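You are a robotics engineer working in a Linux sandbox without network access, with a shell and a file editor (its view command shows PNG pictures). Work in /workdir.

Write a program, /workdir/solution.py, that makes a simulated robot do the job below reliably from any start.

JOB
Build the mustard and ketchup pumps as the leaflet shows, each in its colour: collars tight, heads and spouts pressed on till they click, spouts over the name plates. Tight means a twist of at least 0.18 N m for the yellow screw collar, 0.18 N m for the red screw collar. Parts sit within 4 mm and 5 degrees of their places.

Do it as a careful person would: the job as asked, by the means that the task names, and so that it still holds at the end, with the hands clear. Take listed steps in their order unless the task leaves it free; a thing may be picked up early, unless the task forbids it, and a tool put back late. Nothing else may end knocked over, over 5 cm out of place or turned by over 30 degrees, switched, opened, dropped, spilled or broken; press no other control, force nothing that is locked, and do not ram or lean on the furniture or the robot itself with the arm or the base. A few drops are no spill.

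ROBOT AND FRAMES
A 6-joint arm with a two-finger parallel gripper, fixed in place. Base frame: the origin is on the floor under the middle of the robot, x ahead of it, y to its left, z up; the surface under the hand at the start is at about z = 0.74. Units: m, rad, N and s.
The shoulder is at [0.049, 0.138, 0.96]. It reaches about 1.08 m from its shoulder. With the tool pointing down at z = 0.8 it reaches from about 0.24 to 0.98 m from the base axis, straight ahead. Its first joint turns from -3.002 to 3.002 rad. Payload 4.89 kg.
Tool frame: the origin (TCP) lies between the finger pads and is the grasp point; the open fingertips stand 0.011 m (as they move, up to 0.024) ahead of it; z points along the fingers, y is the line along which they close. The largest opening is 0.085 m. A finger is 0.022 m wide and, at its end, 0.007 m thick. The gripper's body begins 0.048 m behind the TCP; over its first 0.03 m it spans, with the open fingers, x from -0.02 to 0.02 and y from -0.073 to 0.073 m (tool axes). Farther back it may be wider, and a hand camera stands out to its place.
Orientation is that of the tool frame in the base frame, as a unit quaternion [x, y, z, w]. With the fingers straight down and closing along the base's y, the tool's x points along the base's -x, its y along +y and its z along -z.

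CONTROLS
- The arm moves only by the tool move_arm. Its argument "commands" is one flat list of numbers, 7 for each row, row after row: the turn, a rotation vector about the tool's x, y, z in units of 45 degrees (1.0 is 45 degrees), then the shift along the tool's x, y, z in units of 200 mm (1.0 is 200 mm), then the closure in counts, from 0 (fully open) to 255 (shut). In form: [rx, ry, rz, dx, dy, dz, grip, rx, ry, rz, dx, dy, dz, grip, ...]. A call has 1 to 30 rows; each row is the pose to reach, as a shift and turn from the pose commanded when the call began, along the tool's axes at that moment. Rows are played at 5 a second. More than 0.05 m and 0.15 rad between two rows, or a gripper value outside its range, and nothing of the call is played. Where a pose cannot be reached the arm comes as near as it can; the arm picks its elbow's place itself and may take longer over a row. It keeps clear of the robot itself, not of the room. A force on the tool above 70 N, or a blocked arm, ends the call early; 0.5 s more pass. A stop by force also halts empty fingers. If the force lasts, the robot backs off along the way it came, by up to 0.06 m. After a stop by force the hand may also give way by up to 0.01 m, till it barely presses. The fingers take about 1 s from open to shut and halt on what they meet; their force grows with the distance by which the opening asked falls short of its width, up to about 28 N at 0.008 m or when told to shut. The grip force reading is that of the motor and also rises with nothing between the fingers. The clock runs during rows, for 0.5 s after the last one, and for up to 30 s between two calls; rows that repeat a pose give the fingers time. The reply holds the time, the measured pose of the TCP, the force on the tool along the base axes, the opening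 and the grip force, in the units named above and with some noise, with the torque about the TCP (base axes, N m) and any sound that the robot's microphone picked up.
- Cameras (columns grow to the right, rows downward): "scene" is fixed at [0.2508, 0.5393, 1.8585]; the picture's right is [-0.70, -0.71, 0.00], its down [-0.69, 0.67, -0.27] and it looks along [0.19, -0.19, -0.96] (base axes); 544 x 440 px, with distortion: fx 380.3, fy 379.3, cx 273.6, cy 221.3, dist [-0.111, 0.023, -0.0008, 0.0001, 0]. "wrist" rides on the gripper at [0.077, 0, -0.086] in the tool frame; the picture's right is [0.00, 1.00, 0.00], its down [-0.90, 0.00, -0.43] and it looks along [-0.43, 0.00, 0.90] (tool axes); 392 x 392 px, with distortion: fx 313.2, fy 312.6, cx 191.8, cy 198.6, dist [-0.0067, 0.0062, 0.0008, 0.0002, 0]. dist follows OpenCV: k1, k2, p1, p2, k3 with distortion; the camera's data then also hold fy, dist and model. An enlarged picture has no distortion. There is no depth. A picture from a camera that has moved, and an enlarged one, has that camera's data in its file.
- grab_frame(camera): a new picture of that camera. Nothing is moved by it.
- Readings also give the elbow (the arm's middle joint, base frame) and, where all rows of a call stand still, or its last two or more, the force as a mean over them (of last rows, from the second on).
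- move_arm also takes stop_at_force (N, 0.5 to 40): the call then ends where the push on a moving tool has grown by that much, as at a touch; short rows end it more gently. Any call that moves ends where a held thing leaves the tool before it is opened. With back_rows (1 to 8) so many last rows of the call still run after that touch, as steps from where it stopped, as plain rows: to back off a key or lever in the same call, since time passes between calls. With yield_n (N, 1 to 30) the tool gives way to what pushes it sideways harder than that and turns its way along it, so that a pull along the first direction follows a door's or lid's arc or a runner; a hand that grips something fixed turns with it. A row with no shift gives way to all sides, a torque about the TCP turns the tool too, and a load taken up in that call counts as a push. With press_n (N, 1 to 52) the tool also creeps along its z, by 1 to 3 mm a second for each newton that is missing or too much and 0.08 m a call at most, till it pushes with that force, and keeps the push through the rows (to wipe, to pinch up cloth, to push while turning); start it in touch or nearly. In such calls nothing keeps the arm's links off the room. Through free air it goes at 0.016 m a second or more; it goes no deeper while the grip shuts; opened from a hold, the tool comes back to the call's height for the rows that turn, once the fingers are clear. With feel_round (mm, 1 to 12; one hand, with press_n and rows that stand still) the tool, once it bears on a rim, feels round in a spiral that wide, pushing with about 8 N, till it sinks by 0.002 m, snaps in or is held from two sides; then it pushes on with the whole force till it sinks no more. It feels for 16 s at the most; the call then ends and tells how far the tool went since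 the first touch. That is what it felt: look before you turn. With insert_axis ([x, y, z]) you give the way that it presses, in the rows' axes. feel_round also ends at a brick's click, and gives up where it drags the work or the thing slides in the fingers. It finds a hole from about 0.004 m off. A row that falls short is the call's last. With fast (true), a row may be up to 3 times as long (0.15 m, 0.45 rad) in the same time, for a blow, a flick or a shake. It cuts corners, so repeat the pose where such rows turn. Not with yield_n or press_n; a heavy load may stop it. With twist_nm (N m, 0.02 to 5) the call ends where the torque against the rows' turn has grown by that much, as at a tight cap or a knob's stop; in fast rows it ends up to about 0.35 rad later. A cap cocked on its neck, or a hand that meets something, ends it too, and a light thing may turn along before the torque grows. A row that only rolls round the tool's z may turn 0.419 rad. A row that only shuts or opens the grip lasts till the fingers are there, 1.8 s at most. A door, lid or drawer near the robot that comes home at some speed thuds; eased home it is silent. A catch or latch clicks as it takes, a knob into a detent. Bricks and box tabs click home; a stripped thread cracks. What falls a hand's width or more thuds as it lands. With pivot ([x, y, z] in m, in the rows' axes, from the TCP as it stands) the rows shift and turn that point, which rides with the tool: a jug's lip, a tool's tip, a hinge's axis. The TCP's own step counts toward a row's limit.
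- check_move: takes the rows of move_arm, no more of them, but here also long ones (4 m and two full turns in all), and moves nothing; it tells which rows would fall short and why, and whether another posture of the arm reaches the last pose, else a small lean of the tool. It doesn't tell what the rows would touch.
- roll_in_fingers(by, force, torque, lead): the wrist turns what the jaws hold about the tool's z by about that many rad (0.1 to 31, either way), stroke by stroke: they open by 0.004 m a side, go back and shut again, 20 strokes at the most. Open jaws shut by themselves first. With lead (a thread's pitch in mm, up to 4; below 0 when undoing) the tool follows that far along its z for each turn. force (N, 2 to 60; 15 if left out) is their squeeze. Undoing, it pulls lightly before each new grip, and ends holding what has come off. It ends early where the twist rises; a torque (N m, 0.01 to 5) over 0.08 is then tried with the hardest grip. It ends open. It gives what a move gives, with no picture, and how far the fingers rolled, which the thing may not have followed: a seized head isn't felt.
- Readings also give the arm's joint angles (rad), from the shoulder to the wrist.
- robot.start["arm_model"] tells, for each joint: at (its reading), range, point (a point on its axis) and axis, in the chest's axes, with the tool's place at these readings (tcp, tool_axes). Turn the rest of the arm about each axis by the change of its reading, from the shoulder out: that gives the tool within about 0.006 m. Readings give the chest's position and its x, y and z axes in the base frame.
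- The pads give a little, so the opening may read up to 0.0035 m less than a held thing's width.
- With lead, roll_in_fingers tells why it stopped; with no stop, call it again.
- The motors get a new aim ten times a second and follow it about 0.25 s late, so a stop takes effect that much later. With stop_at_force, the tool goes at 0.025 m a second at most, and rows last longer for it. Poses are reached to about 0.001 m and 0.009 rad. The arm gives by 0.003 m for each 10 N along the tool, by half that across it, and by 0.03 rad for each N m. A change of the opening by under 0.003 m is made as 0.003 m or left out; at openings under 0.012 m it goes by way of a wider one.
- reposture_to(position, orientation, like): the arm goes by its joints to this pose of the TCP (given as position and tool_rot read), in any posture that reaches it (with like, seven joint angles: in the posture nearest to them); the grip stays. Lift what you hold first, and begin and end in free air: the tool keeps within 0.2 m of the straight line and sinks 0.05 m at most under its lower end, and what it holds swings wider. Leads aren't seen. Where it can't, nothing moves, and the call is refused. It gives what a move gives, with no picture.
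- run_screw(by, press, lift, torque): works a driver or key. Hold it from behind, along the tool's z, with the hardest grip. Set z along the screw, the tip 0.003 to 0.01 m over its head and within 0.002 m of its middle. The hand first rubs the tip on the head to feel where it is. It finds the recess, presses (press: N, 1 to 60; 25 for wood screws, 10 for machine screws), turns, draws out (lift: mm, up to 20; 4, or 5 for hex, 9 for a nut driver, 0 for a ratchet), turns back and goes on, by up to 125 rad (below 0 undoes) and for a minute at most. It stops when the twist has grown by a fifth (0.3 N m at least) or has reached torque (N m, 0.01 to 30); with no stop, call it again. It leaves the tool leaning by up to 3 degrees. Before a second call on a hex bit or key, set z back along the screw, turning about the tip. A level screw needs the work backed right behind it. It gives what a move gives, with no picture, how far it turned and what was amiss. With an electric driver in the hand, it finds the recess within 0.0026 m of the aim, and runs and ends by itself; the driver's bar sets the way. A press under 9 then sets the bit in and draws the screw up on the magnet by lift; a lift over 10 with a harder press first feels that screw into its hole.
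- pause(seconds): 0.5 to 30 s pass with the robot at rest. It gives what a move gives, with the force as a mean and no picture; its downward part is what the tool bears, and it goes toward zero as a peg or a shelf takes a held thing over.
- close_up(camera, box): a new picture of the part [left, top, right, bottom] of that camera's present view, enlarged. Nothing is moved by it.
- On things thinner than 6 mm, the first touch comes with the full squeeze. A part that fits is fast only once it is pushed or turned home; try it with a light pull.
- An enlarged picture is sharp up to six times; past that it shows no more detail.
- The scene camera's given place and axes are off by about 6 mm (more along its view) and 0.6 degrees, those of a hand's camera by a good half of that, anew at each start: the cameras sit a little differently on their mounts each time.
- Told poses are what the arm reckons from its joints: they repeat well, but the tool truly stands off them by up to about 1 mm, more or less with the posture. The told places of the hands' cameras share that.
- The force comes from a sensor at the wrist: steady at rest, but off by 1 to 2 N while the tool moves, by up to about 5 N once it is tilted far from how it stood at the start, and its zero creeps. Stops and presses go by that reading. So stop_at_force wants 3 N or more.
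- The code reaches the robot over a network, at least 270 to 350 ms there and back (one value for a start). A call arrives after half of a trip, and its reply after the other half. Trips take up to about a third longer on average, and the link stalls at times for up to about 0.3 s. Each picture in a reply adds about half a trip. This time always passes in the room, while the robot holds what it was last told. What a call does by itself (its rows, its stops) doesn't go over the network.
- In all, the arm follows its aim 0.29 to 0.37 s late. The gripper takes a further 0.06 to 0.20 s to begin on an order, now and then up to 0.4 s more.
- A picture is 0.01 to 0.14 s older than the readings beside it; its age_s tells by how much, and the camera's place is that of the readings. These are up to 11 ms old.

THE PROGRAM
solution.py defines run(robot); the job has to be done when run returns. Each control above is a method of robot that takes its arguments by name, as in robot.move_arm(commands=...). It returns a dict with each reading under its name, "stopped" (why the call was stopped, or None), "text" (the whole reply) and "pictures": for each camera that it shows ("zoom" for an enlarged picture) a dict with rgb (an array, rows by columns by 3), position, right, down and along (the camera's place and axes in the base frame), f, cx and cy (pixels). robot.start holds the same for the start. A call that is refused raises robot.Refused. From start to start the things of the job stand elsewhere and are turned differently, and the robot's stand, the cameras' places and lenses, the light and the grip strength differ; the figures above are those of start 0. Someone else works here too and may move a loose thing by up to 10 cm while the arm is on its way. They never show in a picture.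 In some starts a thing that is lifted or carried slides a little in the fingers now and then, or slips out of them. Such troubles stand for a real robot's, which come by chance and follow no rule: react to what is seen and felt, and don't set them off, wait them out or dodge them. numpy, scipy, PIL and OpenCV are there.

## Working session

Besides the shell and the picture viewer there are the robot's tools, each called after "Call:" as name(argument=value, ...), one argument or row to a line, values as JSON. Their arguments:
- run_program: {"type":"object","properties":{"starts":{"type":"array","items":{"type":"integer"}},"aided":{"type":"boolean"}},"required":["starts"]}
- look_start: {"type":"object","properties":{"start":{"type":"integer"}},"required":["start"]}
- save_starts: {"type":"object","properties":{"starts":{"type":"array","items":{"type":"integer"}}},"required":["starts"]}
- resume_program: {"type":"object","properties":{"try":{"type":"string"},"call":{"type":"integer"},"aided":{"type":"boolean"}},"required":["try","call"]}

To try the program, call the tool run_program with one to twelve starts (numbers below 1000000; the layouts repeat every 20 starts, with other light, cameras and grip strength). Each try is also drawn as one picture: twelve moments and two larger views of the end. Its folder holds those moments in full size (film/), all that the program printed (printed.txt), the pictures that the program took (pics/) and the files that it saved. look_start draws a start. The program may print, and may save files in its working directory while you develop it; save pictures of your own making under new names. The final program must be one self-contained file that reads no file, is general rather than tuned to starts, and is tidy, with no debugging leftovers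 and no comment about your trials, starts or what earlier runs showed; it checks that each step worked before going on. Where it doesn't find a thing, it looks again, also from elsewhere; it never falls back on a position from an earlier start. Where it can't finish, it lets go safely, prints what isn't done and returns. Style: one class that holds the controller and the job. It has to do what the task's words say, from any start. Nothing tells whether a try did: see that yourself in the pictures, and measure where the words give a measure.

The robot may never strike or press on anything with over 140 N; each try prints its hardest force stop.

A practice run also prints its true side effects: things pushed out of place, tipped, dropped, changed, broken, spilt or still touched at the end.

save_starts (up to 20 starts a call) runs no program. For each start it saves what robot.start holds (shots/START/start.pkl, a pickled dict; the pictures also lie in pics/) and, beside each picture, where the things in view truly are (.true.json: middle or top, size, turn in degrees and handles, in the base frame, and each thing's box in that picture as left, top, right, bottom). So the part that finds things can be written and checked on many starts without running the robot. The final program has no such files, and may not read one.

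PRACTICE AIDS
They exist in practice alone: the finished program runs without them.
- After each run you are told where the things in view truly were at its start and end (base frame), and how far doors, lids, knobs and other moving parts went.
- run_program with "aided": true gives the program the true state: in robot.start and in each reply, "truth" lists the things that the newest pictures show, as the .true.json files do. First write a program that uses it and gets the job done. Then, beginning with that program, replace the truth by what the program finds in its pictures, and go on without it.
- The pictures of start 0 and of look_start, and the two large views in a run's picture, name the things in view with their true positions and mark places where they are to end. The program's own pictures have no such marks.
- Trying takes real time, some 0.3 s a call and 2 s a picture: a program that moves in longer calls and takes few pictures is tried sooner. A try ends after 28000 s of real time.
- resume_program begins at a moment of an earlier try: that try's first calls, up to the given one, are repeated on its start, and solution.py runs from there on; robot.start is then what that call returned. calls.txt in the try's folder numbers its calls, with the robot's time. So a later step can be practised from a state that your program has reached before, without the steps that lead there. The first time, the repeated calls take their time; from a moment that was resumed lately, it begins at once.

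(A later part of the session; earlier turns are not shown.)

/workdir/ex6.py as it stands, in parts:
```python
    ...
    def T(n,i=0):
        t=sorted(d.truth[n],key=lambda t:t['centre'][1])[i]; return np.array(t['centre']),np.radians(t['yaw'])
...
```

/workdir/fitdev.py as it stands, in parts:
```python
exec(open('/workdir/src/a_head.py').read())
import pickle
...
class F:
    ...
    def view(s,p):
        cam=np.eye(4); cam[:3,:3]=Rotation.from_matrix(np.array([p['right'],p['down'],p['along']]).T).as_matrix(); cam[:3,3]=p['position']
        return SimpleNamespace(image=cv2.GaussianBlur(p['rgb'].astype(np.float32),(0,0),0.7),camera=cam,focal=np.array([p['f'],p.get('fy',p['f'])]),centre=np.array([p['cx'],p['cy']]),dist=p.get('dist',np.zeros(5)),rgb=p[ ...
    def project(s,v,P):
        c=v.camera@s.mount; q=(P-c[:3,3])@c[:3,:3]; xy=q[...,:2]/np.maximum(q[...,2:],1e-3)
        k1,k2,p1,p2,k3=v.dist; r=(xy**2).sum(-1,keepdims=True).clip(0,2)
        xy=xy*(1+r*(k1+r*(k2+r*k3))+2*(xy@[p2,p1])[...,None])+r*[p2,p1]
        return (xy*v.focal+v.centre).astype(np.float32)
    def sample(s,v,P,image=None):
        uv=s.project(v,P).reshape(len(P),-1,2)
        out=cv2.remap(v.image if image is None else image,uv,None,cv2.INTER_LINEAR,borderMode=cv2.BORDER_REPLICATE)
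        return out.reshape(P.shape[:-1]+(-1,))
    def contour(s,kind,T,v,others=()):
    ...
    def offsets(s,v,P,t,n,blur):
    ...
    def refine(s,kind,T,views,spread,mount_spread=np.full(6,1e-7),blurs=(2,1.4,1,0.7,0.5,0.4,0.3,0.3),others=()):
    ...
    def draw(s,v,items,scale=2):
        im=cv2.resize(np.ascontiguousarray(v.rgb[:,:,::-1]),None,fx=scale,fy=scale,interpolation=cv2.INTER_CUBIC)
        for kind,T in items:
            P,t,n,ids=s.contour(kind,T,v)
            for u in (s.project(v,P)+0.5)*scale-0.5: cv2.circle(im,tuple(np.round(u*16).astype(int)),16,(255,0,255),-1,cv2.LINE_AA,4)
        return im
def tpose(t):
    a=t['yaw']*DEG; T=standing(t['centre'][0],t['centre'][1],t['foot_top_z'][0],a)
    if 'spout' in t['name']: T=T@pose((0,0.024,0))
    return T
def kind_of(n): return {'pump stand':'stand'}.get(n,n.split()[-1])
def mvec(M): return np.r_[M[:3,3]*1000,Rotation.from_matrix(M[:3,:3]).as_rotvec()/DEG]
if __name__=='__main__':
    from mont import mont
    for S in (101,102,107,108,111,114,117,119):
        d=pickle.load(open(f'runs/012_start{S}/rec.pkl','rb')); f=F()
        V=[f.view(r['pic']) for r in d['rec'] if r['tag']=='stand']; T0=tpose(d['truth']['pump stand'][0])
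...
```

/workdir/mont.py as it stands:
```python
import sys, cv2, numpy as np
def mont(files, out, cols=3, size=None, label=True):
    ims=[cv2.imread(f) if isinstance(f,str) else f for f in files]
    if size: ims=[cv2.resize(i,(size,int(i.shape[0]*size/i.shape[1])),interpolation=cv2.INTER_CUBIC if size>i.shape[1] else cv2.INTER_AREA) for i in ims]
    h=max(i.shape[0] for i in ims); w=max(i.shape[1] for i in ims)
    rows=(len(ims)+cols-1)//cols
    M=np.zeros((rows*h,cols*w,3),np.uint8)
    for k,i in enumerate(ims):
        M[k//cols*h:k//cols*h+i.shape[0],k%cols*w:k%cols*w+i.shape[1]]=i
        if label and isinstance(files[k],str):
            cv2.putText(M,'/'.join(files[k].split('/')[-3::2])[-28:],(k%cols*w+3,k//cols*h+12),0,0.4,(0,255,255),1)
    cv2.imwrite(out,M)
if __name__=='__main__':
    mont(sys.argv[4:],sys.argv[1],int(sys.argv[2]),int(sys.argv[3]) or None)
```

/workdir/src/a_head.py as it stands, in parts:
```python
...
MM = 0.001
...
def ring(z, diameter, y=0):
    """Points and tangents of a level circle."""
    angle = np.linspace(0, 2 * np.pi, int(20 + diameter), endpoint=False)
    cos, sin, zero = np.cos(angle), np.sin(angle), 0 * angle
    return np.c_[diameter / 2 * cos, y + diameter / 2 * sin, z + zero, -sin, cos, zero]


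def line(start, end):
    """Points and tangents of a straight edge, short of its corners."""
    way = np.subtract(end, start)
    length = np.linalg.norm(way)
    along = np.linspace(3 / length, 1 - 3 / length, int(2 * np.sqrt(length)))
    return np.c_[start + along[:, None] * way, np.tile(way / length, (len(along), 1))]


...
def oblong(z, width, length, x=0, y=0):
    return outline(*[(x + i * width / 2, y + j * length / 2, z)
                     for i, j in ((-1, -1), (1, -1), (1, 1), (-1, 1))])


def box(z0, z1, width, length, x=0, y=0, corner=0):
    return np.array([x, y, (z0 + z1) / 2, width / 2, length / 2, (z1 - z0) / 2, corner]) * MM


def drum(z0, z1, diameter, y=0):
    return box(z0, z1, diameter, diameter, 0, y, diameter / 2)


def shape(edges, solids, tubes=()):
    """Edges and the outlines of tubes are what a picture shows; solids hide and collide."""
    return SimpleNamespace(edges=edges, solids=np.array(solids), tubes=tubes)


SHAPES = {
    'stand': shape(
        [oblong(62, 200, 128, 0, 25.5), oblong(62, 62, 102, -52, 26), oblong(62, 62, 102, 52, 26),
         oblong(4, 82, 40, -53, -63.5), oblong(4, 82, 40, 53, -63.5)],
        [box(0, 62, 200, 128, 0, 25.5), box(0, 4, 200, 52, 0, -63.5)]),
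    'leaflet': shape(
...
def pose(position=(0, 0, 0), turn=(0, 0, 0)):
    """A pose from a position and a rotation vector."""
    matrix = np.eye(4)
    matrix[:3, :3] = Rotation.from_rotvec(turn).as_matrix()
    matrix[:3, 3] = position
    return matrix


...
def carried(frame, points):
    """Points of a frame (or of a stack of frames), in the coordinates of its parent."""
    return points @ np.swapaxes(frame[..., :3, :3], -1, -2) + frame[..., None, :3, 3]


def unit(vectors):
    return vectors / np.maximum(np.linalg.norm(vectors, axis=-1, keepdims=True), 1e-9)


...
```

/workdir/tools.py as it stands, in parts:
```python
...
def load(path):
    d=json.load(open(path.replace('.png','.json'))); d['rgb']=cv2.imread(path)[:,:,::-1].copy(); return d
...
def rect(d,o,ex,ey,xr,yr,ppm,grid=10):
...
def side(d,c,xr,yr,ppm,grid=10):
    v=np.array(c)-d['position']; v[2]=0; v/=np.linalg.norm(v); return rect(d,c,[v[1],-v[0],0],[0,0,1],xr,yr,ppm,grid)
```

View /workdir/v/a.png

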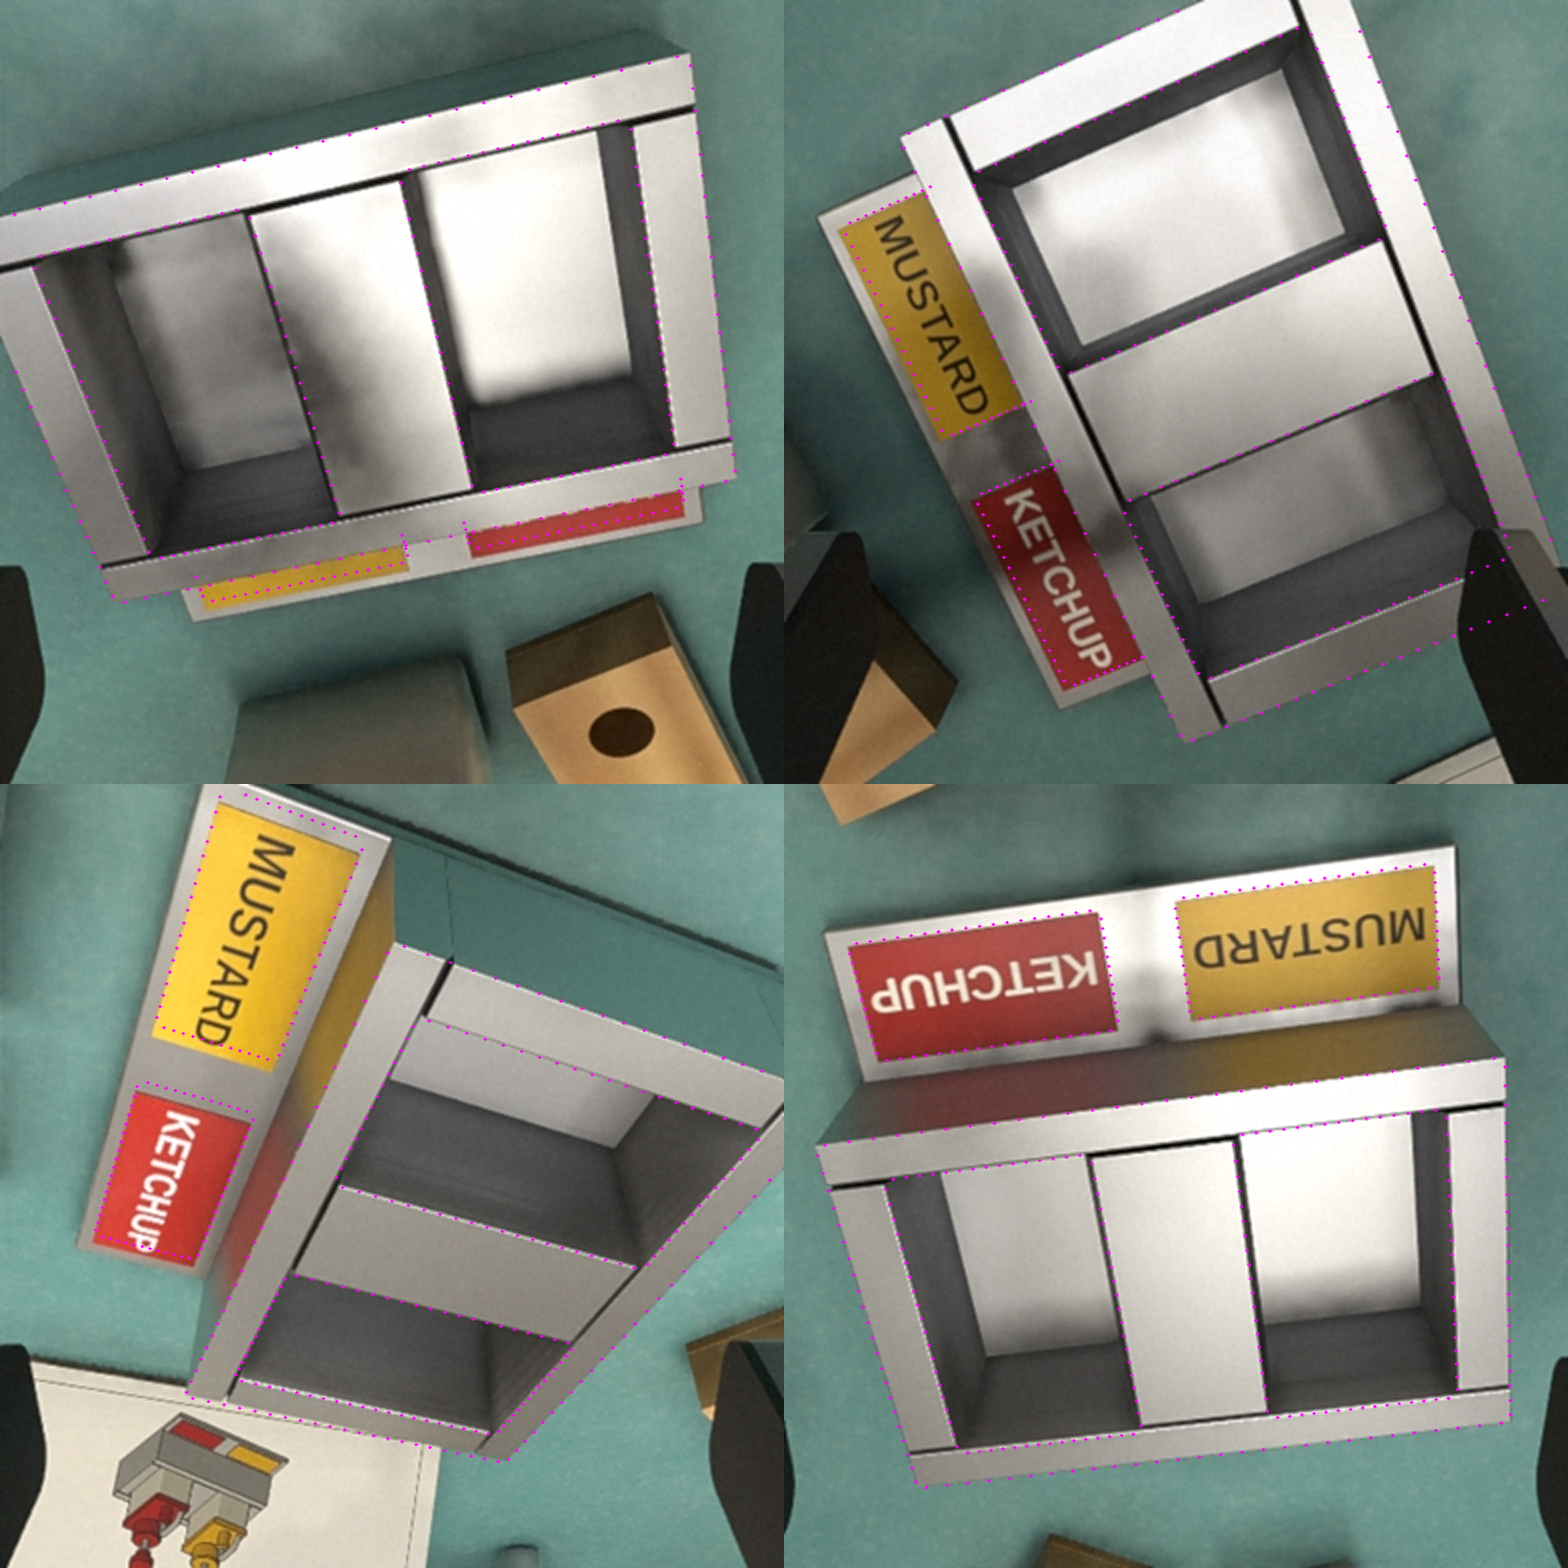

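```bash
cd /workdir && cat > dimfit.py <<'E'
from fitdev import *
import fitdev
def pts(sh,T,eye):
    le=(eye-T[:3,3])@T[:3,:3]/MM; E=list(sh.edges)
    for a,b,d in sh.tubes:
        ax=unit(np.subtract(b,a)); to=le-a; to=to-ax*(to@ax); k=d/2/max(np.linalg.norm(to),d); to=unit(to)
        for sg in(-1,1):
            off=d/2*(sg*np.sqrt(1-k*k)*np.cross(ax,to)+k*to); E.append(line(a+off,b+off))
    return E
def dimfit(kind,build,par,probs,blurs,fixed=(),dimspread=2.0,scale=False):
    """probs: list of dict(f,views,T,spread,ms,others)"""
    names=[k for k in par if k not in fixed]; nd=len(names); par=dict(par); N=nd+12*len(probs); moved=np.zeros(N)
    prior=np.concatenate([np.full(nd,1/dimspread**2)]+[1/np.r_[p['spread'],p['ms']]**2 for p in probs])
    for blur in blurs:
        SHAPES[kind]=build(**par); H=np.diag(prior); g=-prior*moved; R=[];Wt=[];ID=[]
        alt=[build(**{**par,k:par[k]+1e-4}) for k in names]
        for i,p in enumerate(probs):
            f=p['f']; T=p['T']; p['w']=[];p['e']=[]
            for v in p['views']:
                P,t,n,ids=f.contour(kind,T,v,p.get('others',()))
                if not len(P): continue
                e,w=f.offsets(v,P,t,n,blur*MM); c=v.camera@f.mount
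                E0=np.vstack(pts(SHAPES[kind],T,c[:3,3])); P0=carried(T,E0[:,:3]*MM)
                idx=np.linalg.norm(P[:,None]-P0,axis=2).argmin(1)
                J=np.zeros((len(P),N))
                for j,a in enumerate(alt):
                    E1=np.vstack(pts(a,T,c[:3,3]))
                    if len(E1)==len(E0): J[:,j]=(((E1-E0)[idx,:3]@T[:3,:3].T)*n).sum(1)/1e-4*MM
                J[:,nd+12*i:nd+12*i+12]=np.c_[n,np.cross(P-T[:3,3],n),-n@c[:3,:3],-np.cross(P-c[:3,3],n)@c[:3,:3]]
                k=w/(1.5*MM)**2; H+=J.T@(J*k[:,None]); g+=J.T@(k*e); R.append(e);Wt.append(w);ID.append(ids); p['w'].append(w); p['e'].append(e)
        d=np.linalg.solve(H,g); moved+=d
        for j,k in enumerate(names): par[k]+=d[j]
        for i,p in enumerate(probs):
            x=d[nd+12*i:][:12]; T=p['T']; p['T']=pose(T[:3,3]+x[:3],x[3:6])@pose(-T[:3,3])@T; p['f'].mount=p['f'].mount@pose(x[6:9],x[9:])
    C=np.sqrt(np.diag(np.linalg.inv(H)))
    print(kind,', '.join(f'{k}={par[k]:.2f}(±{C[j]:.2f})' for j,k in enumerate(names)))
    R,Wt,ID=map(np.concatenate,(R,Wt,ID))
    print('  per curve n,w,rms:',' | '.join(f'{i}: {(ID==i).sum()} {Wt[ID==i].mean():.2f} {np.sqrt(np.average(R[ID==i]**2,weights=Wt[ID==i]+1e-9))*1000:.2f}' for i in np.unique(ID)))
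    SHAPES[kind]=build(**par); return par
if __name__=='__main__':
    from mont import mont
    def build(zt,W,y0,y1,bx,bw,by,bl,lz,lx,lw,ly,ll,pz,pw,py):
        return shape([oblong(zt,W,y1-y0,0,(y0+y1)/2),oblong(zt,bw,bl,-bx,by),oblong(zt,bw,bl,bx,by),oblong(lz,lw,ll,-lx,ly),oblong(lz,lw,ll,lx,ly),
          line((-pw/2,py,pz),(pw/2,py,pz)),line((-pw/2,py,pz),(-pw/2,-40,pz)),line((pw/2,py,pz),(pw/2,-40,pz))],[box(0,61,200,128,0,25.5)])
    probs=[]
    for S in (101,102,107,108,111,114,117,119):
        d=pickle.load(open(f'runs/012_start{S}/rec.pkl','rb')); f=F()
        V=[f.view(r['pic']) for r in d['rec'] if r['tag']=='stand']; T0=tpose(d['truth']['pump stand'][0])
        probs.append(dict(f=f,views=V,T=T0,T0=T0,spread=[.002,.002,1e-5,1e-4,1e-4,.03],ms=[.005]*3+[.008]*3,S=S))
    par=dimfit('stand',build,dict(zt=62,W=199,y0=-38,y1=89,bx=52,bw=62,by=26,bl=102,lz=3,lx=53,lw=82,ly=-63.5,ll=40,pz=3,pw=200,py=-89.5),probs,(5,4,4,3,3,2,2,1.4,1.4,1,1,1,.7,.7,.7,.5,.5,.5,.5,.5),fixed=['zt'])
    for p in probs: print(p['S'],[round(float(w.mean()),2) for w in p['w']],mvec(p['f'].mount),mvec(np.linalg.inv(p['T0'])@p['T']))
    p=probs[6]; mont([p['f'].draw(v,[('stand',p['T'])]) for v in p['views'][:4]],'v/a.png',2,None)
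E
python3 dimfit.py
```

```text
stand W=199.39(±0.36), y0=-38.02(±0.56), y1=89.77(±0.58), bx=52.04(±0.10), bw=62.43(±0.12), by=25.83(±0.56), bl=101.91(±0.19), lz=10.73(±0.13), lx=52.11(±0.10), lw=80.24(±0.16), ly=-63.87(±0.56), ll=39.08(±0.10), pz=9.35(±0.16), pw=197.82(±0.36), py=-88.07(±0.57)
  per curve n,w,rms: 0: 3617 0.86 0.23 | 1: 2788 0.92 0.20 | 2: 2791 0.90 0.21 | 3: 1745 0.93 0.17 | 4: 1750 0.93 0.16 | 5: 1025 0.88 0.22 | 6: 399 0.89 0.21 | 7: 359 0.89 0.21
101 [0.9, 0.91, 0.83, 0.92, 0.91] [ 1.    0.15 -6.7  -0.04  0.24  0.02] [-0.95  0.17 -0.   -0.   -0.   -0.11]
102 [0.87, 0.9, 0.89, 0.95, 0.88] [-0.63 -5.42  0.34 -0.04  0.24  0.05] [ 0.74  0.41 -0.   -0.   -0.   -0.2 ]
107 [0.89, 0.92, 0.83, 0.94, 0.93] [-0.39  2.74 -4.77 -0.11  0.15  0.05] [ 0.6   0.67 -0.    0.    0.   -0.21]
108 [0.88, 0.96, 0.88, 0.86, 0.87] [ 2.13 -0.16  6.69 -0.13  0.22 -0.24] [ 0.92  0.95 -0.    0.   -0.   -0.27]
111 [0.91, 0.92, 0.84, 0.95, 0.89] [ 2.45 -1.48 -0.44 -0.09  0.2  -0.18] [-1.39  0.3  -0.   -0.    0.   -0.05]
114 [0.92, 0.9, 0.8, 0.94, 0.93] [-2.39 -0.81 -8.82 -0.11 -0.17 -0.04] [-0.82  0.01 -0.   -0.    0.   -0.13]
117 [0.91, 0.94, 0.76, 0.88, 0.89] [  3.61  -1.18 -13.64  -0.4    0.21  -0.16] [-0.96  0.65 -0.   -0.    0.    0.13]
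119 [0.94, 0.93, 0.89, 0.94, 0.92] [-6.61  3.8  -1.89 -0.02  0.04 -0.29] [ 0.33 -1.52 -0.   -0.    0.    0.27]
```

```bash
cd /workdir && python3 - <<'E'
import re
s=open('src/a_head.py').read()
s=s.replace("""[oblong(62, 200, 128, 0, 25.5), oblong(62, 62, 102, -52, 26), oblong(62, 62, 102, 52, 26),
         oblong(4, 82, 40, -53, -63.5), oblong(4, 82, 40, 53, -63.5)],
        [box(0, 62, 200, 128, 0, 25.5), box(0, 4, 200, 52, 0, -63.5)]),""","""[oblong(62, 199.2, 127.7, 0, 25.6), oblong(62, 62.4, 101.9, -52, 25.6),
         oblong(62, 62.4, 101.9, 52, 25.6), oblong(10.7, 80.2, 39.1, -52, -64.1),
         oblong(10.7, 80.2, 39.1, 52, -64.1)],
        [box(0, 62, 200, 128, 0, 25.6), box(0, 10, 200, 52, 0, -63.5)]),""")
open('src/a_head.py','w').write(s)
E
cat > t1.py <<'E'
from fitdev import *
M={}
for S in (101,102,107,108,111,114,117,119):
    d=pickle.load(open(f'runs/012_start{S}/rec.pkl','rb')); out=[]
    for k in (0.98,0.99,1,1.01,1.02):
        f=F(); V=[f.view(r['pic']) for r in d['rec'] if r['tag']=='stand']; T0=tpose(d['truth']['pump stand'][0])
        for v in V: v.focal=v.focal*k
        T,q=f.refine('stand',T0,V,[.01,.01,1e-5,1e-4,1e-4,.03],[.005,.005,.01]+[.008]*3,blurs=(5,4,4,3,3,2,2,1.4,1,1,.7,.7,.5,.5,.5))
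        e=np.concatenate([x[1] for x in f.stats]); w=np.concatenate([x[2] for x in f.stats])
        out.append(np.sqrt(np.average(e**2,weights=w))*1000)
        if k==1: m=mvec(f.mount); M[S]=f.mount; dT=mvec(np.linalg.inv(T0)@T)
    print(S,np.round(out,3).tolist(),m,dT)
pickle.dump(M,open('mounts.pkl','wb'))
E
python3 t1.py
```

```text
101 [0.24, 0.213, 0.206, 0.223, 0.252] [ 1.1  -0.08 -6.53 -0.08  0.22  0.02] [-0.95  0.45 -0.   -0.    0.   -0.11]
102 [0.248, 0.218, 0.206, 0.216, 0.24] [-0.63 -5.45  0.59 -0.05  0.24  0.06] [ 0.75  0.63 -0.   -0.   -0.   -0.21]
107 [0.234, 0.216, 0.217, 0.236, 0.264] [-0.22  2.65 -4.58 -0.12  0.12  0.07] [ 0.59  0.93 -0.    0.    0.   -0.24]
108 [0.222, 0.203, 0.206, 0.225, 0.247] [ 2.37 -0.02  6.89 -0.11  0.18 -0.22] [ 0.9   1.19 -0.    0.   -0.   -0.3 ]
111 [0.229, 0.203, 0.195, 0.209, 0.238] [ 2.56 -1.66 -0.28 -0.13  0.18 -0.21] [-1.4   0.59 -0.   -0.    0.   -0.02]
114 [0.233, 0.21, 0.202, 0.214, 0.24] [-2.42 -0.78 -8.55 -0.11 -0.16  0.01] [-0.82  0.23 -0.   -0.    0.   -0.18]
117 [0.239, 0.22, 0.223, 0.238, 0.26] [  3.43  -1.1  -13.53  -0.39   0.25  -0.11] [-0.96  0.91 -0.   -0.    0.    0.09]
119 [0.201, 0.177, 0.178, 0.2, 0.23] [-6.48  3.68 -1.69 -0.05  0.02 -0.29] [ 0.34 -1.26 -0.   -0.    0.    0.27]
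```

```bash
cd /workdir && cat > t2.py <<'E'
from fitdev import *
import tools, json
from mont import mont
tr={}
for c in ('scene','wrist'):
    for t in json.load(open(f'shots/4/pics/000_{c}.true.json'))['things']: tr[(t['name'],tuple(t['centre']))]=t
def TT(n,i=0): return tpose(sorted([t for t in tr.values() if t['name']==n],key=lambda t:t['centre'][1])[i])
f=F(); L=lambda n: tools.load(f'runs/007_start4/pics/{n:03d}_zoom.png')
V=[f.view(L(n)) for n in (66,71,76)]
T,q=f.refine('stand',TT('pump stand'),V,[.001,.001,1e-5,1e-4,1e-4,.03],[.005,.005,.01]+[.008]*3,blurs=(5,4,4,3,3,2,2,1.4,1,1,.7,.7,.5,.5,.5))
print(q,mvec(f.mount),mvec(np.linalg.inv(TT('pump stand'))@T))
def cal(n):
    d=L(n); c=f.view(d).camera@f.mount; d['position']=c[:3,3]; d['right'],d['down'],d['along']=c[:3,0],c[:3,1],c[:3,2]; return d
if __name__=='__main__':
    o=lambda n,i=0: TT(n,i)[:3,3]
    sp=TT('red spout')
    ims=[tools.side(cal(31),o('pump barrel',1),(-25,25),(-5,125),7,5),tools.side(cal(51),o('red plunger'),(-20,20),(25,155),7,5),
     tools.rect(cal(41),sp[:3,3],sp[:3,1],[0,0,1],(-65,15),(-10,90),9,5),tools.side(cal(26),o('yellow pump head'),(-25,25),(-10,35),10,5)]
    h=max(i.shape[0] for i in ims); cv2.imwrite('v/a.png',np.hstack([np.pad(i,((0,h-i.shape[0]),(0,4),(0,0))) for i in ims]))
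E
python3 t2.py
```

```text
0.9019225299200477 [ 2.1616 -0.7949 -2.688  -0.1417  0.05   -0.0048] [ 1.4185  0.2732 -0.0002  0.     -0.0001 -0.0609]
```

View /workdir/v/a.png

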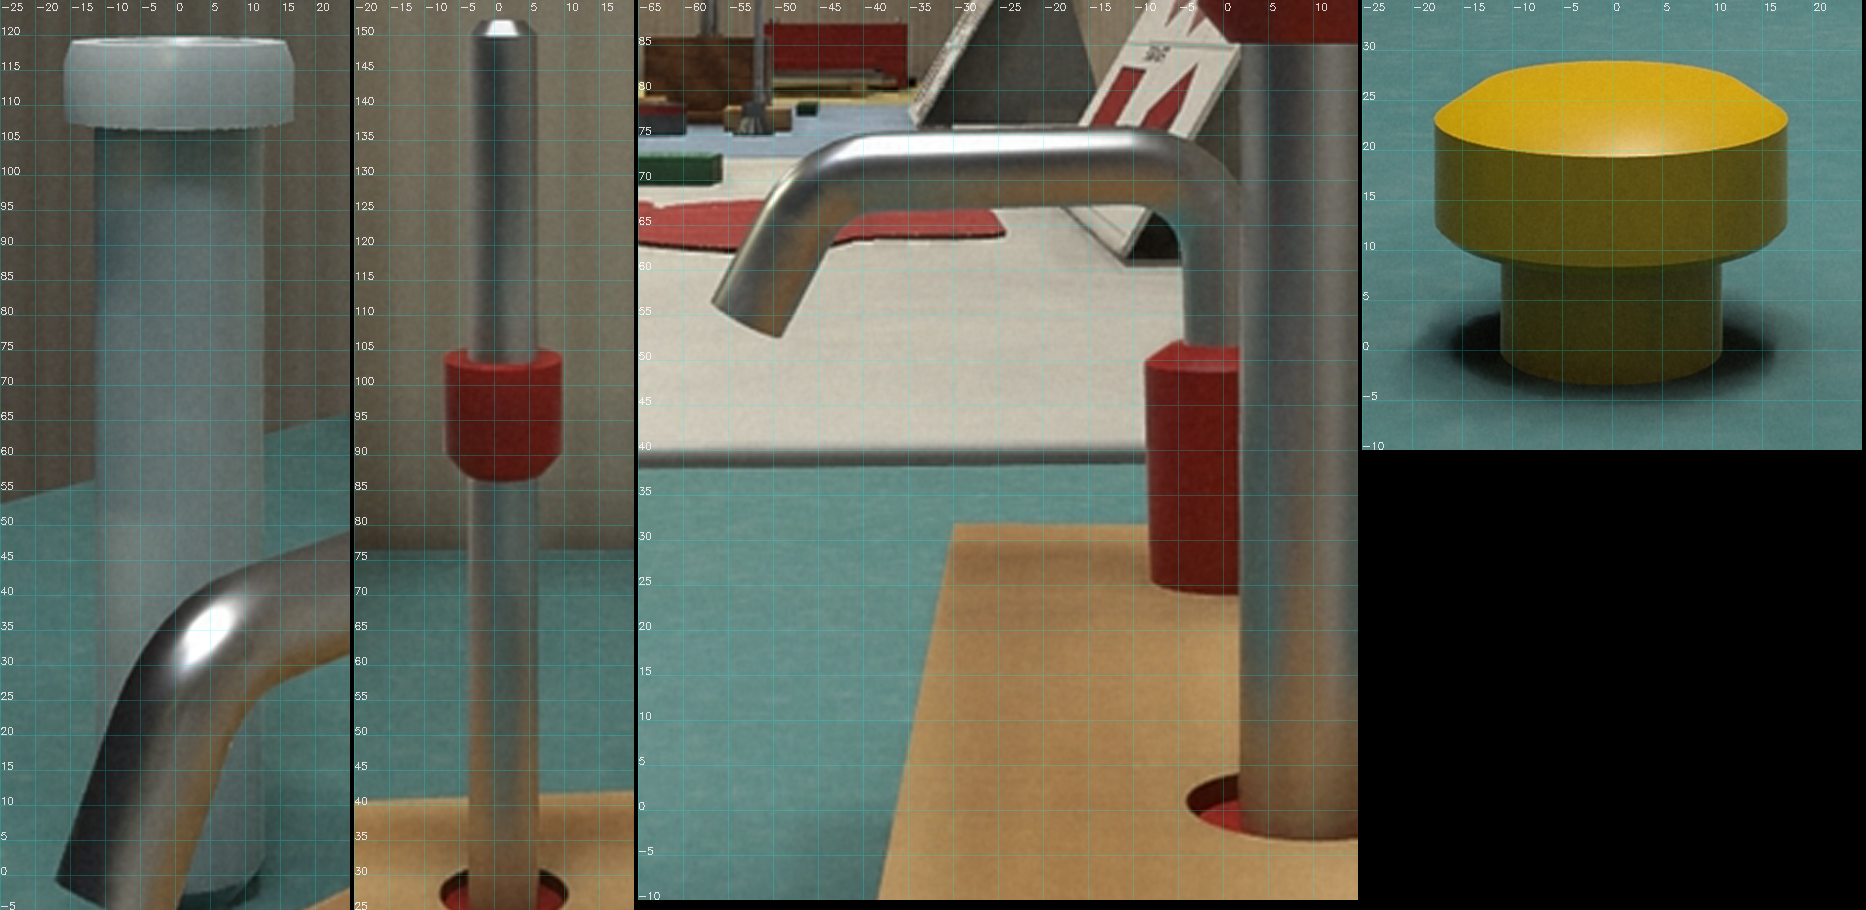

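```bash
cd /workdir && cat > t3.py <<'E'
from t2 import *
from dimfit import dimfit
ms=[1e-7]*6; ims=[]
def go(kind,build,par,items,fixed=(),sp=[.003,.003,1e-5,1e-4,1e-4,.03]):
    probs=[dict(f=f,views=[f.view(L(n)) for n in ns],T=T,spread=sp,ms=ms) for ns,T in items]
    dimfit(kind,build,par,probs,(2,2,1.4,1,1,.7,.7,.5,.5,.4,.3,.3,.3),fixed)
    for p in probs:
        for v in p['views']: ims.append(f.draw(v,[(kind,p['T'])],1.5))
go('plate',lambda w,l,hy,hd,ny,d1,d2,d3,z3,d4,z4:shape([oblong(18,w,l),ring(18,hd,hy),ring(30,d1,ny),ring(30,d2,ny),ring(z3,d3,ny),ring(z4,d4,ny)],[box(8,18,57,97),drum(18,28,32,20)]),
   dict(w=58,l=98,hy=-32,hd=11.5,ny=20,d1=31,d2=27.5,d3=33.5,z3=28.5,d4=25,z4=28.5),[((5,),TT('yellow pump plate'))],fixed=['z3','z4'])
go('collar',lambda d1,d2,d3,z3,d4:shape([ring(24,d1),ring(24,d2),ring(z3,d3),ring(0,d4)],[drum(0,21,43),drum(21,24,39)],[((0,0,0),(0,0,21),d3)]),dict(d1=40,d2=11.3,d3=44,z3=22,d4=44),[((15,20),TT('red screw collar'))])
go('head',lambda d,z1,z2,d0:shape([ring(z1,d),ring(z2,d),ring(0,d0)],[drum(12.5,23,35),drum(0,12,21.5),drum(23,26,25)],[((0,0,12),(0,0,23),d)]),dict(d=35.3,z1=23,z2=12.5,d0=22),[((26,),TT('yellow pump head'))],sp=[.001,.001,1e-5,1e-4,1e-4,.03])
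go('barrel',lambda d1,d2,d3,z3,d4:shape([ring(119,d1),ring(119,d2),ring(z3,d3)],[drum(107,116,32),drum(116,119,30),drum(0,107,23.5)],[((0,0,5),(0,0,107),d4)]),dict(d1=30.5,d2=23,d3=32.5,z3=107,d4=24),[((36,),TT('pump barrel',0)),((31,),TT('pump barrel',1))],sp=[.001,.001,1e-5,1e-4,1e-4,.03])
go('well',lambda w,l,t:shape([oblong(95,w,l),oblong(95,w-2*t,l-2*t)],[box(0,95,55,95,corner=4)]),dict(w=56,l=96,t=2.5),[((61,),TT('sauce well',1))])
mont(ims,'v/a.png',4,None)
E
python3 t3.py
```

```text
0.9019225299200477 [ 2.1616 -0.7949 -2.688  -0.1417  0.05   -0.0048] [ 1.4185  0.2732 -0.0002  0.     -0.0001 -0.0609]
plate w=57.76(±0.48), l=97.98(±0.55), hy=-32.07(±0.47), hd=11.44(±0.53), ny=20.06(±0.33), d1=30.01(±0.54), d2=29.44(±0.57), d3=32.93(±0.54), d4=26.64(±0.53)
  per curve n,w,rms: 0: 68 0.96 0.07 | 1: 31 0.99 0.04 | 2: 50 0.57 0.22 | 3: 49 0.53 0.25 | 4: 52 0.57 0.27 | 5: 46 0.66 0.21
collar d1=43.50(±0.37), d2=11.27(±0.49), d3=44.07(±0.33), z3=22.34(±0.31), d4=43.01(±0.82)
  per curve n,w,rms: 0: 126 0.63 0.15 | 1: 62 0.74 0.20 | 2: 113 0.85 0.11 | 3: 34 0.77 0.15 | 4: 9 0.74 0.22 | 5: 9 0.34 0.44
head d=35.25(±0.60), z1=23.43(±0.35), z2=13.26(±0.44), d0=21.89(±1.01)
  per curve n,w,rms: 0: 37 0.85 0.08 | 1: 31 0.84 0.11 | 2: 24 0.80 0.14 | 3: 6 0.99 0.01 | 4: 6 0.97 0.06
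barrel d1=30.53(±0.45), d2=23.02(±0.50), d3=32.79(±0.66), z3=107.96(±0.35), d4=24.16(±0.47)
  per curve n,w,rms: 0: 92 0.88 0.09 | 1: 78 0.73 0.16 | 2: 51 0.87 0.09 | 3: 28 0.68 0.16 | 4: 28 0.73 0.12
well w=55.95(±0.45), l=96.09(±0.50), t=2.59(±0.28)
  per curve n,w,rms: 0: 66 0.91 0.11 | 1: 66 0.87 0.12
```

```bash
cd /workdir && cat > t3.py <<'E'
from t2 import *
pl=TT('yellow pump plate'); c=TT('red screw collar')
T,_=f.refine('plate',pl,[f.view(L(5))],[.003,.003,1e-5,1e-4,1e-4,.03])
T2,_=f.refine('plate',TT('red pump plate'),[f.view(L(10))],[.001,.001,1e-5,1e-4,1e-4,.01])
n=carried(T,np.array([[0,.02,.03]]))[0]
n2=carried(T2,np.array([[0,.02,0]]))[0]
ims=[tools.top(cal(5),n,0,(-20,20),(-20,20),15,2),tools.side(cal(10),n2,(-20,20),(10,40),15,2),tools.side(cal(20),c[:3,3],(-26,26),(-8,34),12,2)]
h=max(i.shape[0] for i in ims); cv2.imwrite('v/a.png',np.hstack([np.pad(i,((0,h-i.shape[0]),(0,4),(0,0))) for i in ims]))
E
python3 t3.py
```

```text
0.9019225299200477 [ 2.1616 -0.7949 -2.688  -0.1417  0.05   -0.0048] [ 1.4185  0.2732 -0.0002  0.     -0.0001 -0.0609]
```

View /workdir/v/a.png

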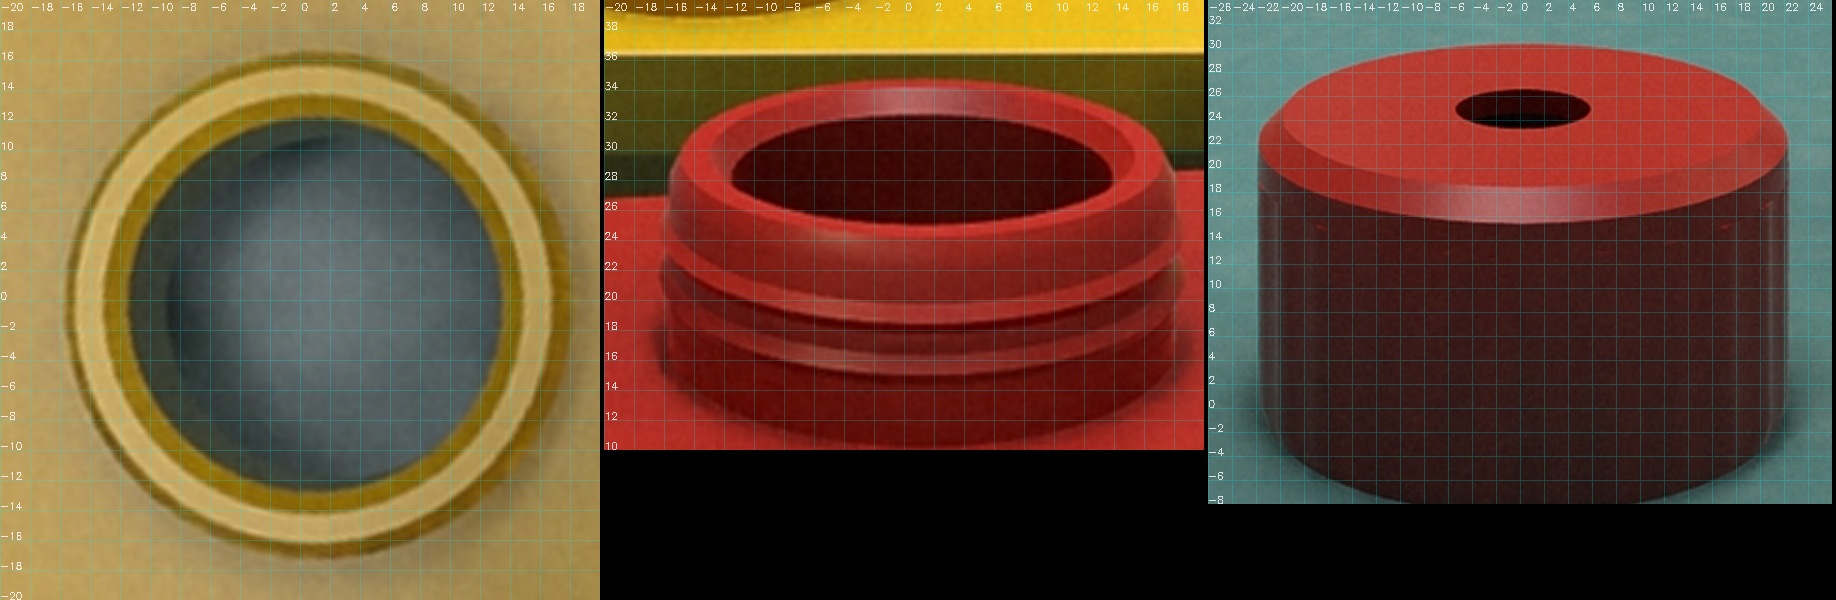

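```bash
cd /workdir && ls runs/008_start4/pics | head -30; for f in runs/008_start4/pics/*_zoom.json; do cat $f; echo; done | head -4; for f in runs/008_start4/pics/*_wrist.json; do cat $f; echo; done | head -3; head -c 1500 runs/008_start4/calls.txt; grep -n -i -B1 -A14 "roll" runs/010_start24/printed.txt | cut -c1-700 | head -40
```

```text
000_scene.json
000_scene.png
000_wrist.json
000_wrist.png
040_wrist.json
040_wrist.png
048_wrist.json
048_wrist.png
052_wrist.json
052_wrist.png
056_wrist.json
056_wrist.png
062_wrist.json
062_wrist.png
070_wrist.json
070_wrist.png
074_wrist.json
074_wrist.png
078_wrist.json
078_wrist.png
084_wrist.json
084_wrist.png
091_wrist.json
091_wrist.png
095_wrist.json
095_wrist.png
098_wrist.json
098_wrist.png
104_wrist.json
104_wrist.png

{"position": [0.5284, -0.0716, 1.1234], "right": [-0.001, 1.0, -0.0006], "down": [0.9031, 0.0012, 0.4295], "along": [0.4295, -0.0002, -0.9031], "f": 313.2, "cx": 191.8, "cy": 198.6, "fy": 312.6, "dist": [-0.0067, 0.0062, 0.0008, 0.0002, 0], "model": "radial", "age_s": 0.098}
{"position": [0.5579, 0.4002, 0.9204], "right": [0.5736, 0.8191, -0.0025], "down": [0.7396, -0.5166, 0.4316], "along": [0.3522, -0.2494, -0.9021], "f": 313.2, "cx": 191.8, "cy": 198.6, "fy": 312.6, "dist": [-0.0067, 0.0062, 0.0008, 0.0002, 0], "model": "radial", "age_s": 0.092}
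{"position": [0.5954, 0.1803, 0.9954], "right": [0.0016, 1.0, -0.0015], "down": [0.9035, -0.0008, 0.4287], "along": [0.4287, -0.0021, -0.9035], "f": 313.2, "cx": 191.8, "cy": 198.6, "fy": 312.6, "dist": [-0.0067, 0.0062, 0.0008, 0.0002, 0], "model": "radial", "age_s": 0.107}
1 2.0 s move_arm
2 4.0 s move_arm
3 5.8 s move_arm
4 7.9 s move_arm
5 9.2 s pause
6 11.0 s move_arm
7 12.9 s move_arm
8 14.3 s pause
9 16.0 s move_arm
10 17.8 s move_arm
11 19.1 s pause
12 20.9 s move_arm
13 22.6 s move_arm
14 23.9 s pause
15 25.7 s move_arm
16 27.4 s move_arm
17 28.7 s pause
18 30.4 s move_arm
19 32.0 s move_arm
20 33.4 s pause
21 35.1 s move_arm
22 36.7 s move_arm
23 38.1 s pause
24 39.9 s move_arm
25 41.4 s move_arm
26 42.7 s pause
27 43.8 s move_arm
28 46.0 s move_arm
29 49.9 s move_arm
30 51.8 s move_arm
31 54.0 s move_arm
32 54.3 s grab_frame
33 57.0 s move_arm
34 59.0 s move_arm
35 60.8 s move_arm
36 62.7 s move_arm
37 64.9 s move_arm
38 65.2 s grab_frame
39 69.5 s move_arm
40 70.8 s pause
41 71.2 s grab_frame
42 74.0 s move_arm
43 75.9 s move_arm
44 76.2 s grab_frame
45 77.6 s move_arm
46 82.8 s move_arm
47 85.0 s move_arm
48 87.2 s move_arm
49 87.5 s grab_frame
50 89.9 s move_arm
51 91.9 s move_arm
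52 94.0 s move_arm
53 99.2 s move_arm
54 101.4 s move_arm
55 101.7 s grab_frame
56 104.4 s move_arm
57 105.8 s pause
58 106.1 s grab_frame
59 108.2 s move_arm
60 110.2 s move_arm
61 110.5 s grab_frame
62 111.9 s move_arm
63 113.8 s move_arm
64 115.5 s move_arm
65 117.7 s move_arm
66 118.1 s grab_frame
67 120.4 s move_arm
68 122.4 s move_arm
69 124.2 s move_arm
70 125.9 s move_arm
71 127.5 s move_arm
72 127.8 s grab_frame
73 134.4 s move_arm
74 135.8 s pause
75 136.1 s grab_frame
76 138.2 s move_arm
77 140.0 s move_arm
78 140.4 s grab_frame
79 141.7 s move_cat: 'runs/008_start4/pics/*_zoom.json': No such file or directory
```

```bash
cd /workdir && cat > t4.py <<'E'
from fitdev import *
M=pickle.load(open('mounts.pkl','rb'))
def hs(c):
    R,G,B=c.T; return np.degrees(np.arctan2(1.732*(G-B),2*R-G-B)), (c.max(1)-c.min(1))/c.max(1), c.max(1)
for S in M:
    d=pickle.load(open(f'runs/012_start{S}/rec.pkl','rb')); f=F(); f.mount=M[S]
    V=[f.view(r['pic']) for r in d['rec'] if r['tag']=='survey']; out={}
    tab=np.median(np.vstack([v.rgb[60:240,100:300].reshape(-1,3) for v in V]),0)
    for n,L in d['truth'].items():
        k=kind_of(n)
        loc={'plate':[(x,y,18) for x in(-22,22) for y in(-40,-10)],'collar':[(13,0,24),(-13,0,24),(0,13,24)],'head':[(8,0,26),(-8,0,26),(0,8,26)],'block':[(x,y,34) for x in(-45,45) for y in(-22,22)],'barrel':[(13,0,119),(-13,0,119),(0,13,119)],'leaflet':[(x,-90,15) for x in(-100,-50,50,190)]}.get(k)
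        if not loc: continue
        for t in L:
            P=carried(tpose(t),np.array(loc)*MM)
            for v in V:
                uv=f.project(v,P)
                if (uv>5).all() and (uv[:,0]<387).all() and (uv[:,1]<245).all(): out.setdefault(n.split()[0] if k in('plate','collar','head') else k,[]).append(f.sample(v,P))
    s=f'{S} table {tab} '
    for k,c in sorted(out.items()):
        h,sa,va=hs(np.vstack(c)); s+=f'\n    {k}: h {np.percentile(h,[5,50,95]).round().tolist()} s {np.percentile(sa,[5,50,95]).round(2)} v {np.median(va):.0f}'
    print(s.replace('\n    ',' | '))
E
python3 t4.py
```

```text
101 table [126. 155. 145.]  | barrel: h [58.0, 109.0, 150.0] s [0.01 0.02 0.03] v 234 | block: h [31.0, 32.0, 36.0] s [0.29 0.47 0.53] v 174 | leaflet: h [26.0, 41.0, 43.0] s [0.12 0.14 0.21] v 167 | red: h [3.0, 4.0, 4.0] s [0.41 0.62 0.8 ] v 208 | yellow: h [42.0, 44.0, 46.0] s [0.6  0.68 0.78] v 242
102 table [124. 146. 131.]  | barrel: h [39.0, 50.0, 109.0] s [0.01 0.06 0.1 ] v 215 | block: h [30.0, 31.0, 36.0] s [0.42 0.53 0.56] v 192 | leaflet: h [22.0, 34.0, 35.0] s [0.19 0.2  0.27] v 169 | red: h [4.0, 4.0, 6.0] s [0.51 0.67 0.81] v 221 | yellow: h [40.0, 42.0, 45.0] s [0.53 0.71 0.85] v 212
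107 table [ 88. 109. 102.]  | barrel: h [43.0, 81.0, 128.0] s [0.02 0.03 0.05] v 170 | red: h [3.0, 3.0, 3.0] s [0.67 0.7  0.72] v 158 | yellow: h [40.0, 43.0, 44.0] s [0.62 0.8  0.83] v 186
108 table [ 96. 119. 110.]  | block: h [30.0, 31.0, 33.0] s [0.52 0.54 0.56] v 142 | red: h [3.0, 4.0, 4.0] s [0.5  0.6  0.79] v 169 | yellow: h [41.0, 43.0, 45.0] s [0.59 0.69 0.85] v 210
111 table [ 91. 108.  99.]  | barrel: h [25.0, 33.0, 35.0] s [0.08 0.1  0.11] v 156 | red: h [2.0, 3.0, 4.0] s [0.55 0.69 0.81] v 163
114 table [102. 121. 105.]  | barrel: h [40.0, 45.0, 46.0] s [0.11 0.12 0.13] v 138 | block: h [29.0, 30.0, 32.0] s [0.49 0.54 0.59] v 167 | leaflet: h [27.0, 35.0, 36.0] s [0.21 0.22 0.24] v 158 | red: h [4.0, 5.0, 6.0] s [0.55 0.62 0.8 ] v 186 | yellow: h [39.0, 40.0, 41.0] s [0.63 0.68 0.72] v 209
117 table [183. 219. 199.]  | barrel: h [52.0, 62.0, 162.0] s [0.   0.   0.01] v 254 | block: h [29.0, 34.0, 44.0] s [0.43 0.49 0.56] v 251 | leaflet: h [18.0, 39.0, 58.0] s [0.04 0.13 0.17] v 233 | red: h [4.0, 8.0, 9.0] s [0.36 0.42 0.8 ] v 255 | yellow: h [57.0, 60.0, 60.0] s [0.43 0.55 0.58] v 255
119 table [110. 137. 133.]  | barrel: h [-176.0, -159.0, -146.0] s [0.02 0.04 0.05] v 189 | block: h [29.0, 29.0, 30.0] s [0.5  0.51 0.51] v 163 | red: h [1.0, 2.0, 3.0] s [0.49 0.59 0.75] v 204 | yellow: h [41.0, 44.0, 46.0] s [0.53 0.65 0.89] v 229
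```

```bash
cd /workdir && ls runs/009_start4/pics runs/009_start24/pics | tr '\n' ' '; for f in $(ls runs/009_start24/pics/*_zoom.json | head -2) $(ls runs/009_start24/pics/*_wrist.json | head -3); do echo $f; cat $f; echo; done; grep -h -A3 -i "rolled\|stroke" runs/01[01]*/printed.txt | cut -c1-900 | head -8
python3 - <<'E'
import pickle,cv2,numpy as np
from mont import mont
ims=[]
for s in (117,):
    d=pickle.load(open(f'runs/012_start{s}/rec.pkl','rb'))
    ims+=[r['pic']['rgb'][:,:,::-1].copy() for r in d['rec'] if r['tag']!='scene'][:10]
mont(ims,'v/a.png',5,None)
E
```

```text
runs/009_start24/pics: 000_scene.json 000_scene.png 000_wrist.json 000_wrist.png 003_wrist.json 003_wrist.png 010_zoom.json 010_zoom.png 015_wrist.json 015_wrist.png 020_wrist.json 020_wrist.png 025_wrist.json 025_wrist.png 031_zoom.json 031_zoom.png 037_wrist.json 037_wrist.png 042_wrist.json 042_wrist.png 047_wrist.json 047_wrist.png 053_zoom.json 053_zoom.png 058_wrist.json 058_wrist.png 063_wrist.json 063_wrist.png 068_wrist.json 068_wrist.png 074_zoom.json 074_zoom.png 080_wrist.json 080_wrist.png 085_wrist.json 085_wrist.png 090_wrist.json 090_wrist.png 096_zoom.json 096_zoom.png 101_wrist.json 101_wrist.png 103_wrist.json 103_wrist.png 106_wrist.json 106_wrist.png 109_wrist.json 109_wrist.png 112_wrist.json 112_wrist.png 115_wrist.json 115_wrist.png 119_wrist.json 119_wrist.png 125_zoom.json 125_zoom.png 129_wrist.json 129_wrist.png 135_wrist.json 135_wrist.png 139_wrist.json 139_wrist.png 144_zoom.json 144_zoom.png 149_wrist.json 149_wrist.png 154_wrist.json 154_wrist.png 158_zoom.json 158_zoom.png  runs/009_start4/pics: 000_scene.json 000_scene.png 000_wrist.json 000_wrist.png 003_wrist.json 003_wrist.png 010_zoom.json 010_zoom.png 015_wrist.json 015_wrist.png 020_wrist.json 020_wrist.png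 025_wrist.json 025_wrist.png 031_zoom.json 031_zoom.png 036_wrist.json 036_wrist.png 041_wrist.json 041_wrist.png 046_wrist.json 046_wrist.png 052_zoom.json 052_zoom.png 057_wrist.json 057_wrist.png 062_wrist.json 062_wrist.png 067_wrist.json 067_wrist.png 073_zoom.json 073_zoom.png 078_wrist.json 078_wrist.png 083_wrist.json 083_wrist.png 088_wrist.json 088_wrist.png 094_zoom.json 094_zoom.png 099_wrist.json 099_wrist.png 101_wrist.json 101_wrist.png 104_wrist.json 104_wrist.png 107_wrist.json 107_wrist.png 110_wrist.json 110_wrist.png 113_wrist.json 113_wrist.png 117_wrist.json 117_wrist.png 123_zoom.json 123_zoom.png 127_wrist.json 127_wrist.png 133_wrist.json 133_wrist.png 137_wrist.json 137_wrist.png 143_zoom.json 143_zoom.png 147_wrist.json 147_wrist.png 153_wrist.json 153_wrist.png 156_zoom.json 156_zoom.png runs/009_start24/pics/010_zoom.json
{"position": [0.5577, 0.4027, 0.9604], "right": [0.5735, 0.8192, 0.0004], "down": [0.7395, -0.5178, 0.4302], "along": [0.3527, -0.2465, -0.9027], "f": 489.8, "cx": 190.9, "cy": 91.9, "age_s": 0.034}
runs/009_start24/pics/031_zoom.json
{"position": [0.5325, 0.1781, 0.8891], "right": [-0.2573, -0.9663, -0.0068], "down": [-0.8733, 0.2295, 0.4299], "along": [-0.4139, 0.1165, -0.9028], "f": 489.8, "cx": 190.9, "cy": 91.9, "age_s": 0.027}
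runs/009_start24/pics/000_wrist.json
{"position": [0.4545, 0.1786, 1.1575], "right": [0.0005, 1.0, 0.001], "down": [0.9026, -0.0008, 0.4305], "along": [0.4305, 0.0006, -0.9026], "f": 313.2, "cx": 191.8, "cy": 198.6, "fy": 312.6, "dist": [-0.0067, 0.0062, 0.0008, 0.0002, 0], "model": "radial", "age_s": 0.033}
runs/009_start24/pics/003_wrist.json
{"position": [0.5579, 0.4025, 0.9703], "right": [0.5736, 0.8192, 0.0003], "down": [0.7394, -0.5179, 0.4302], "along": [0.3525, -0.2465, -0.9028], "f": 313.2, "cx": 191.8, "cy": 198.6, "fy": 312.6, "dist": [-0.0067, 0.0062, 0.0008, 0.0002, 0], "model": "radial", "age_s": 0.031}
runs/009_start24/pics/015_wrist.json
{"position": [0.5947, 0.1822, 0.9906], "right": [-0.0006, 1.0, -0.0031], "down": [0.902, 0.0018, 0.4319], "along": [0.4319, -0.0025, -0.9019], "f": 313.2, "cx": 191.8, "cy": 198.6, "fy": 312.6, "dist": [-0.0067, 0.0062, 0.0008, 0.0002, 0], "model": "radial", "age_s": 0.038}
```

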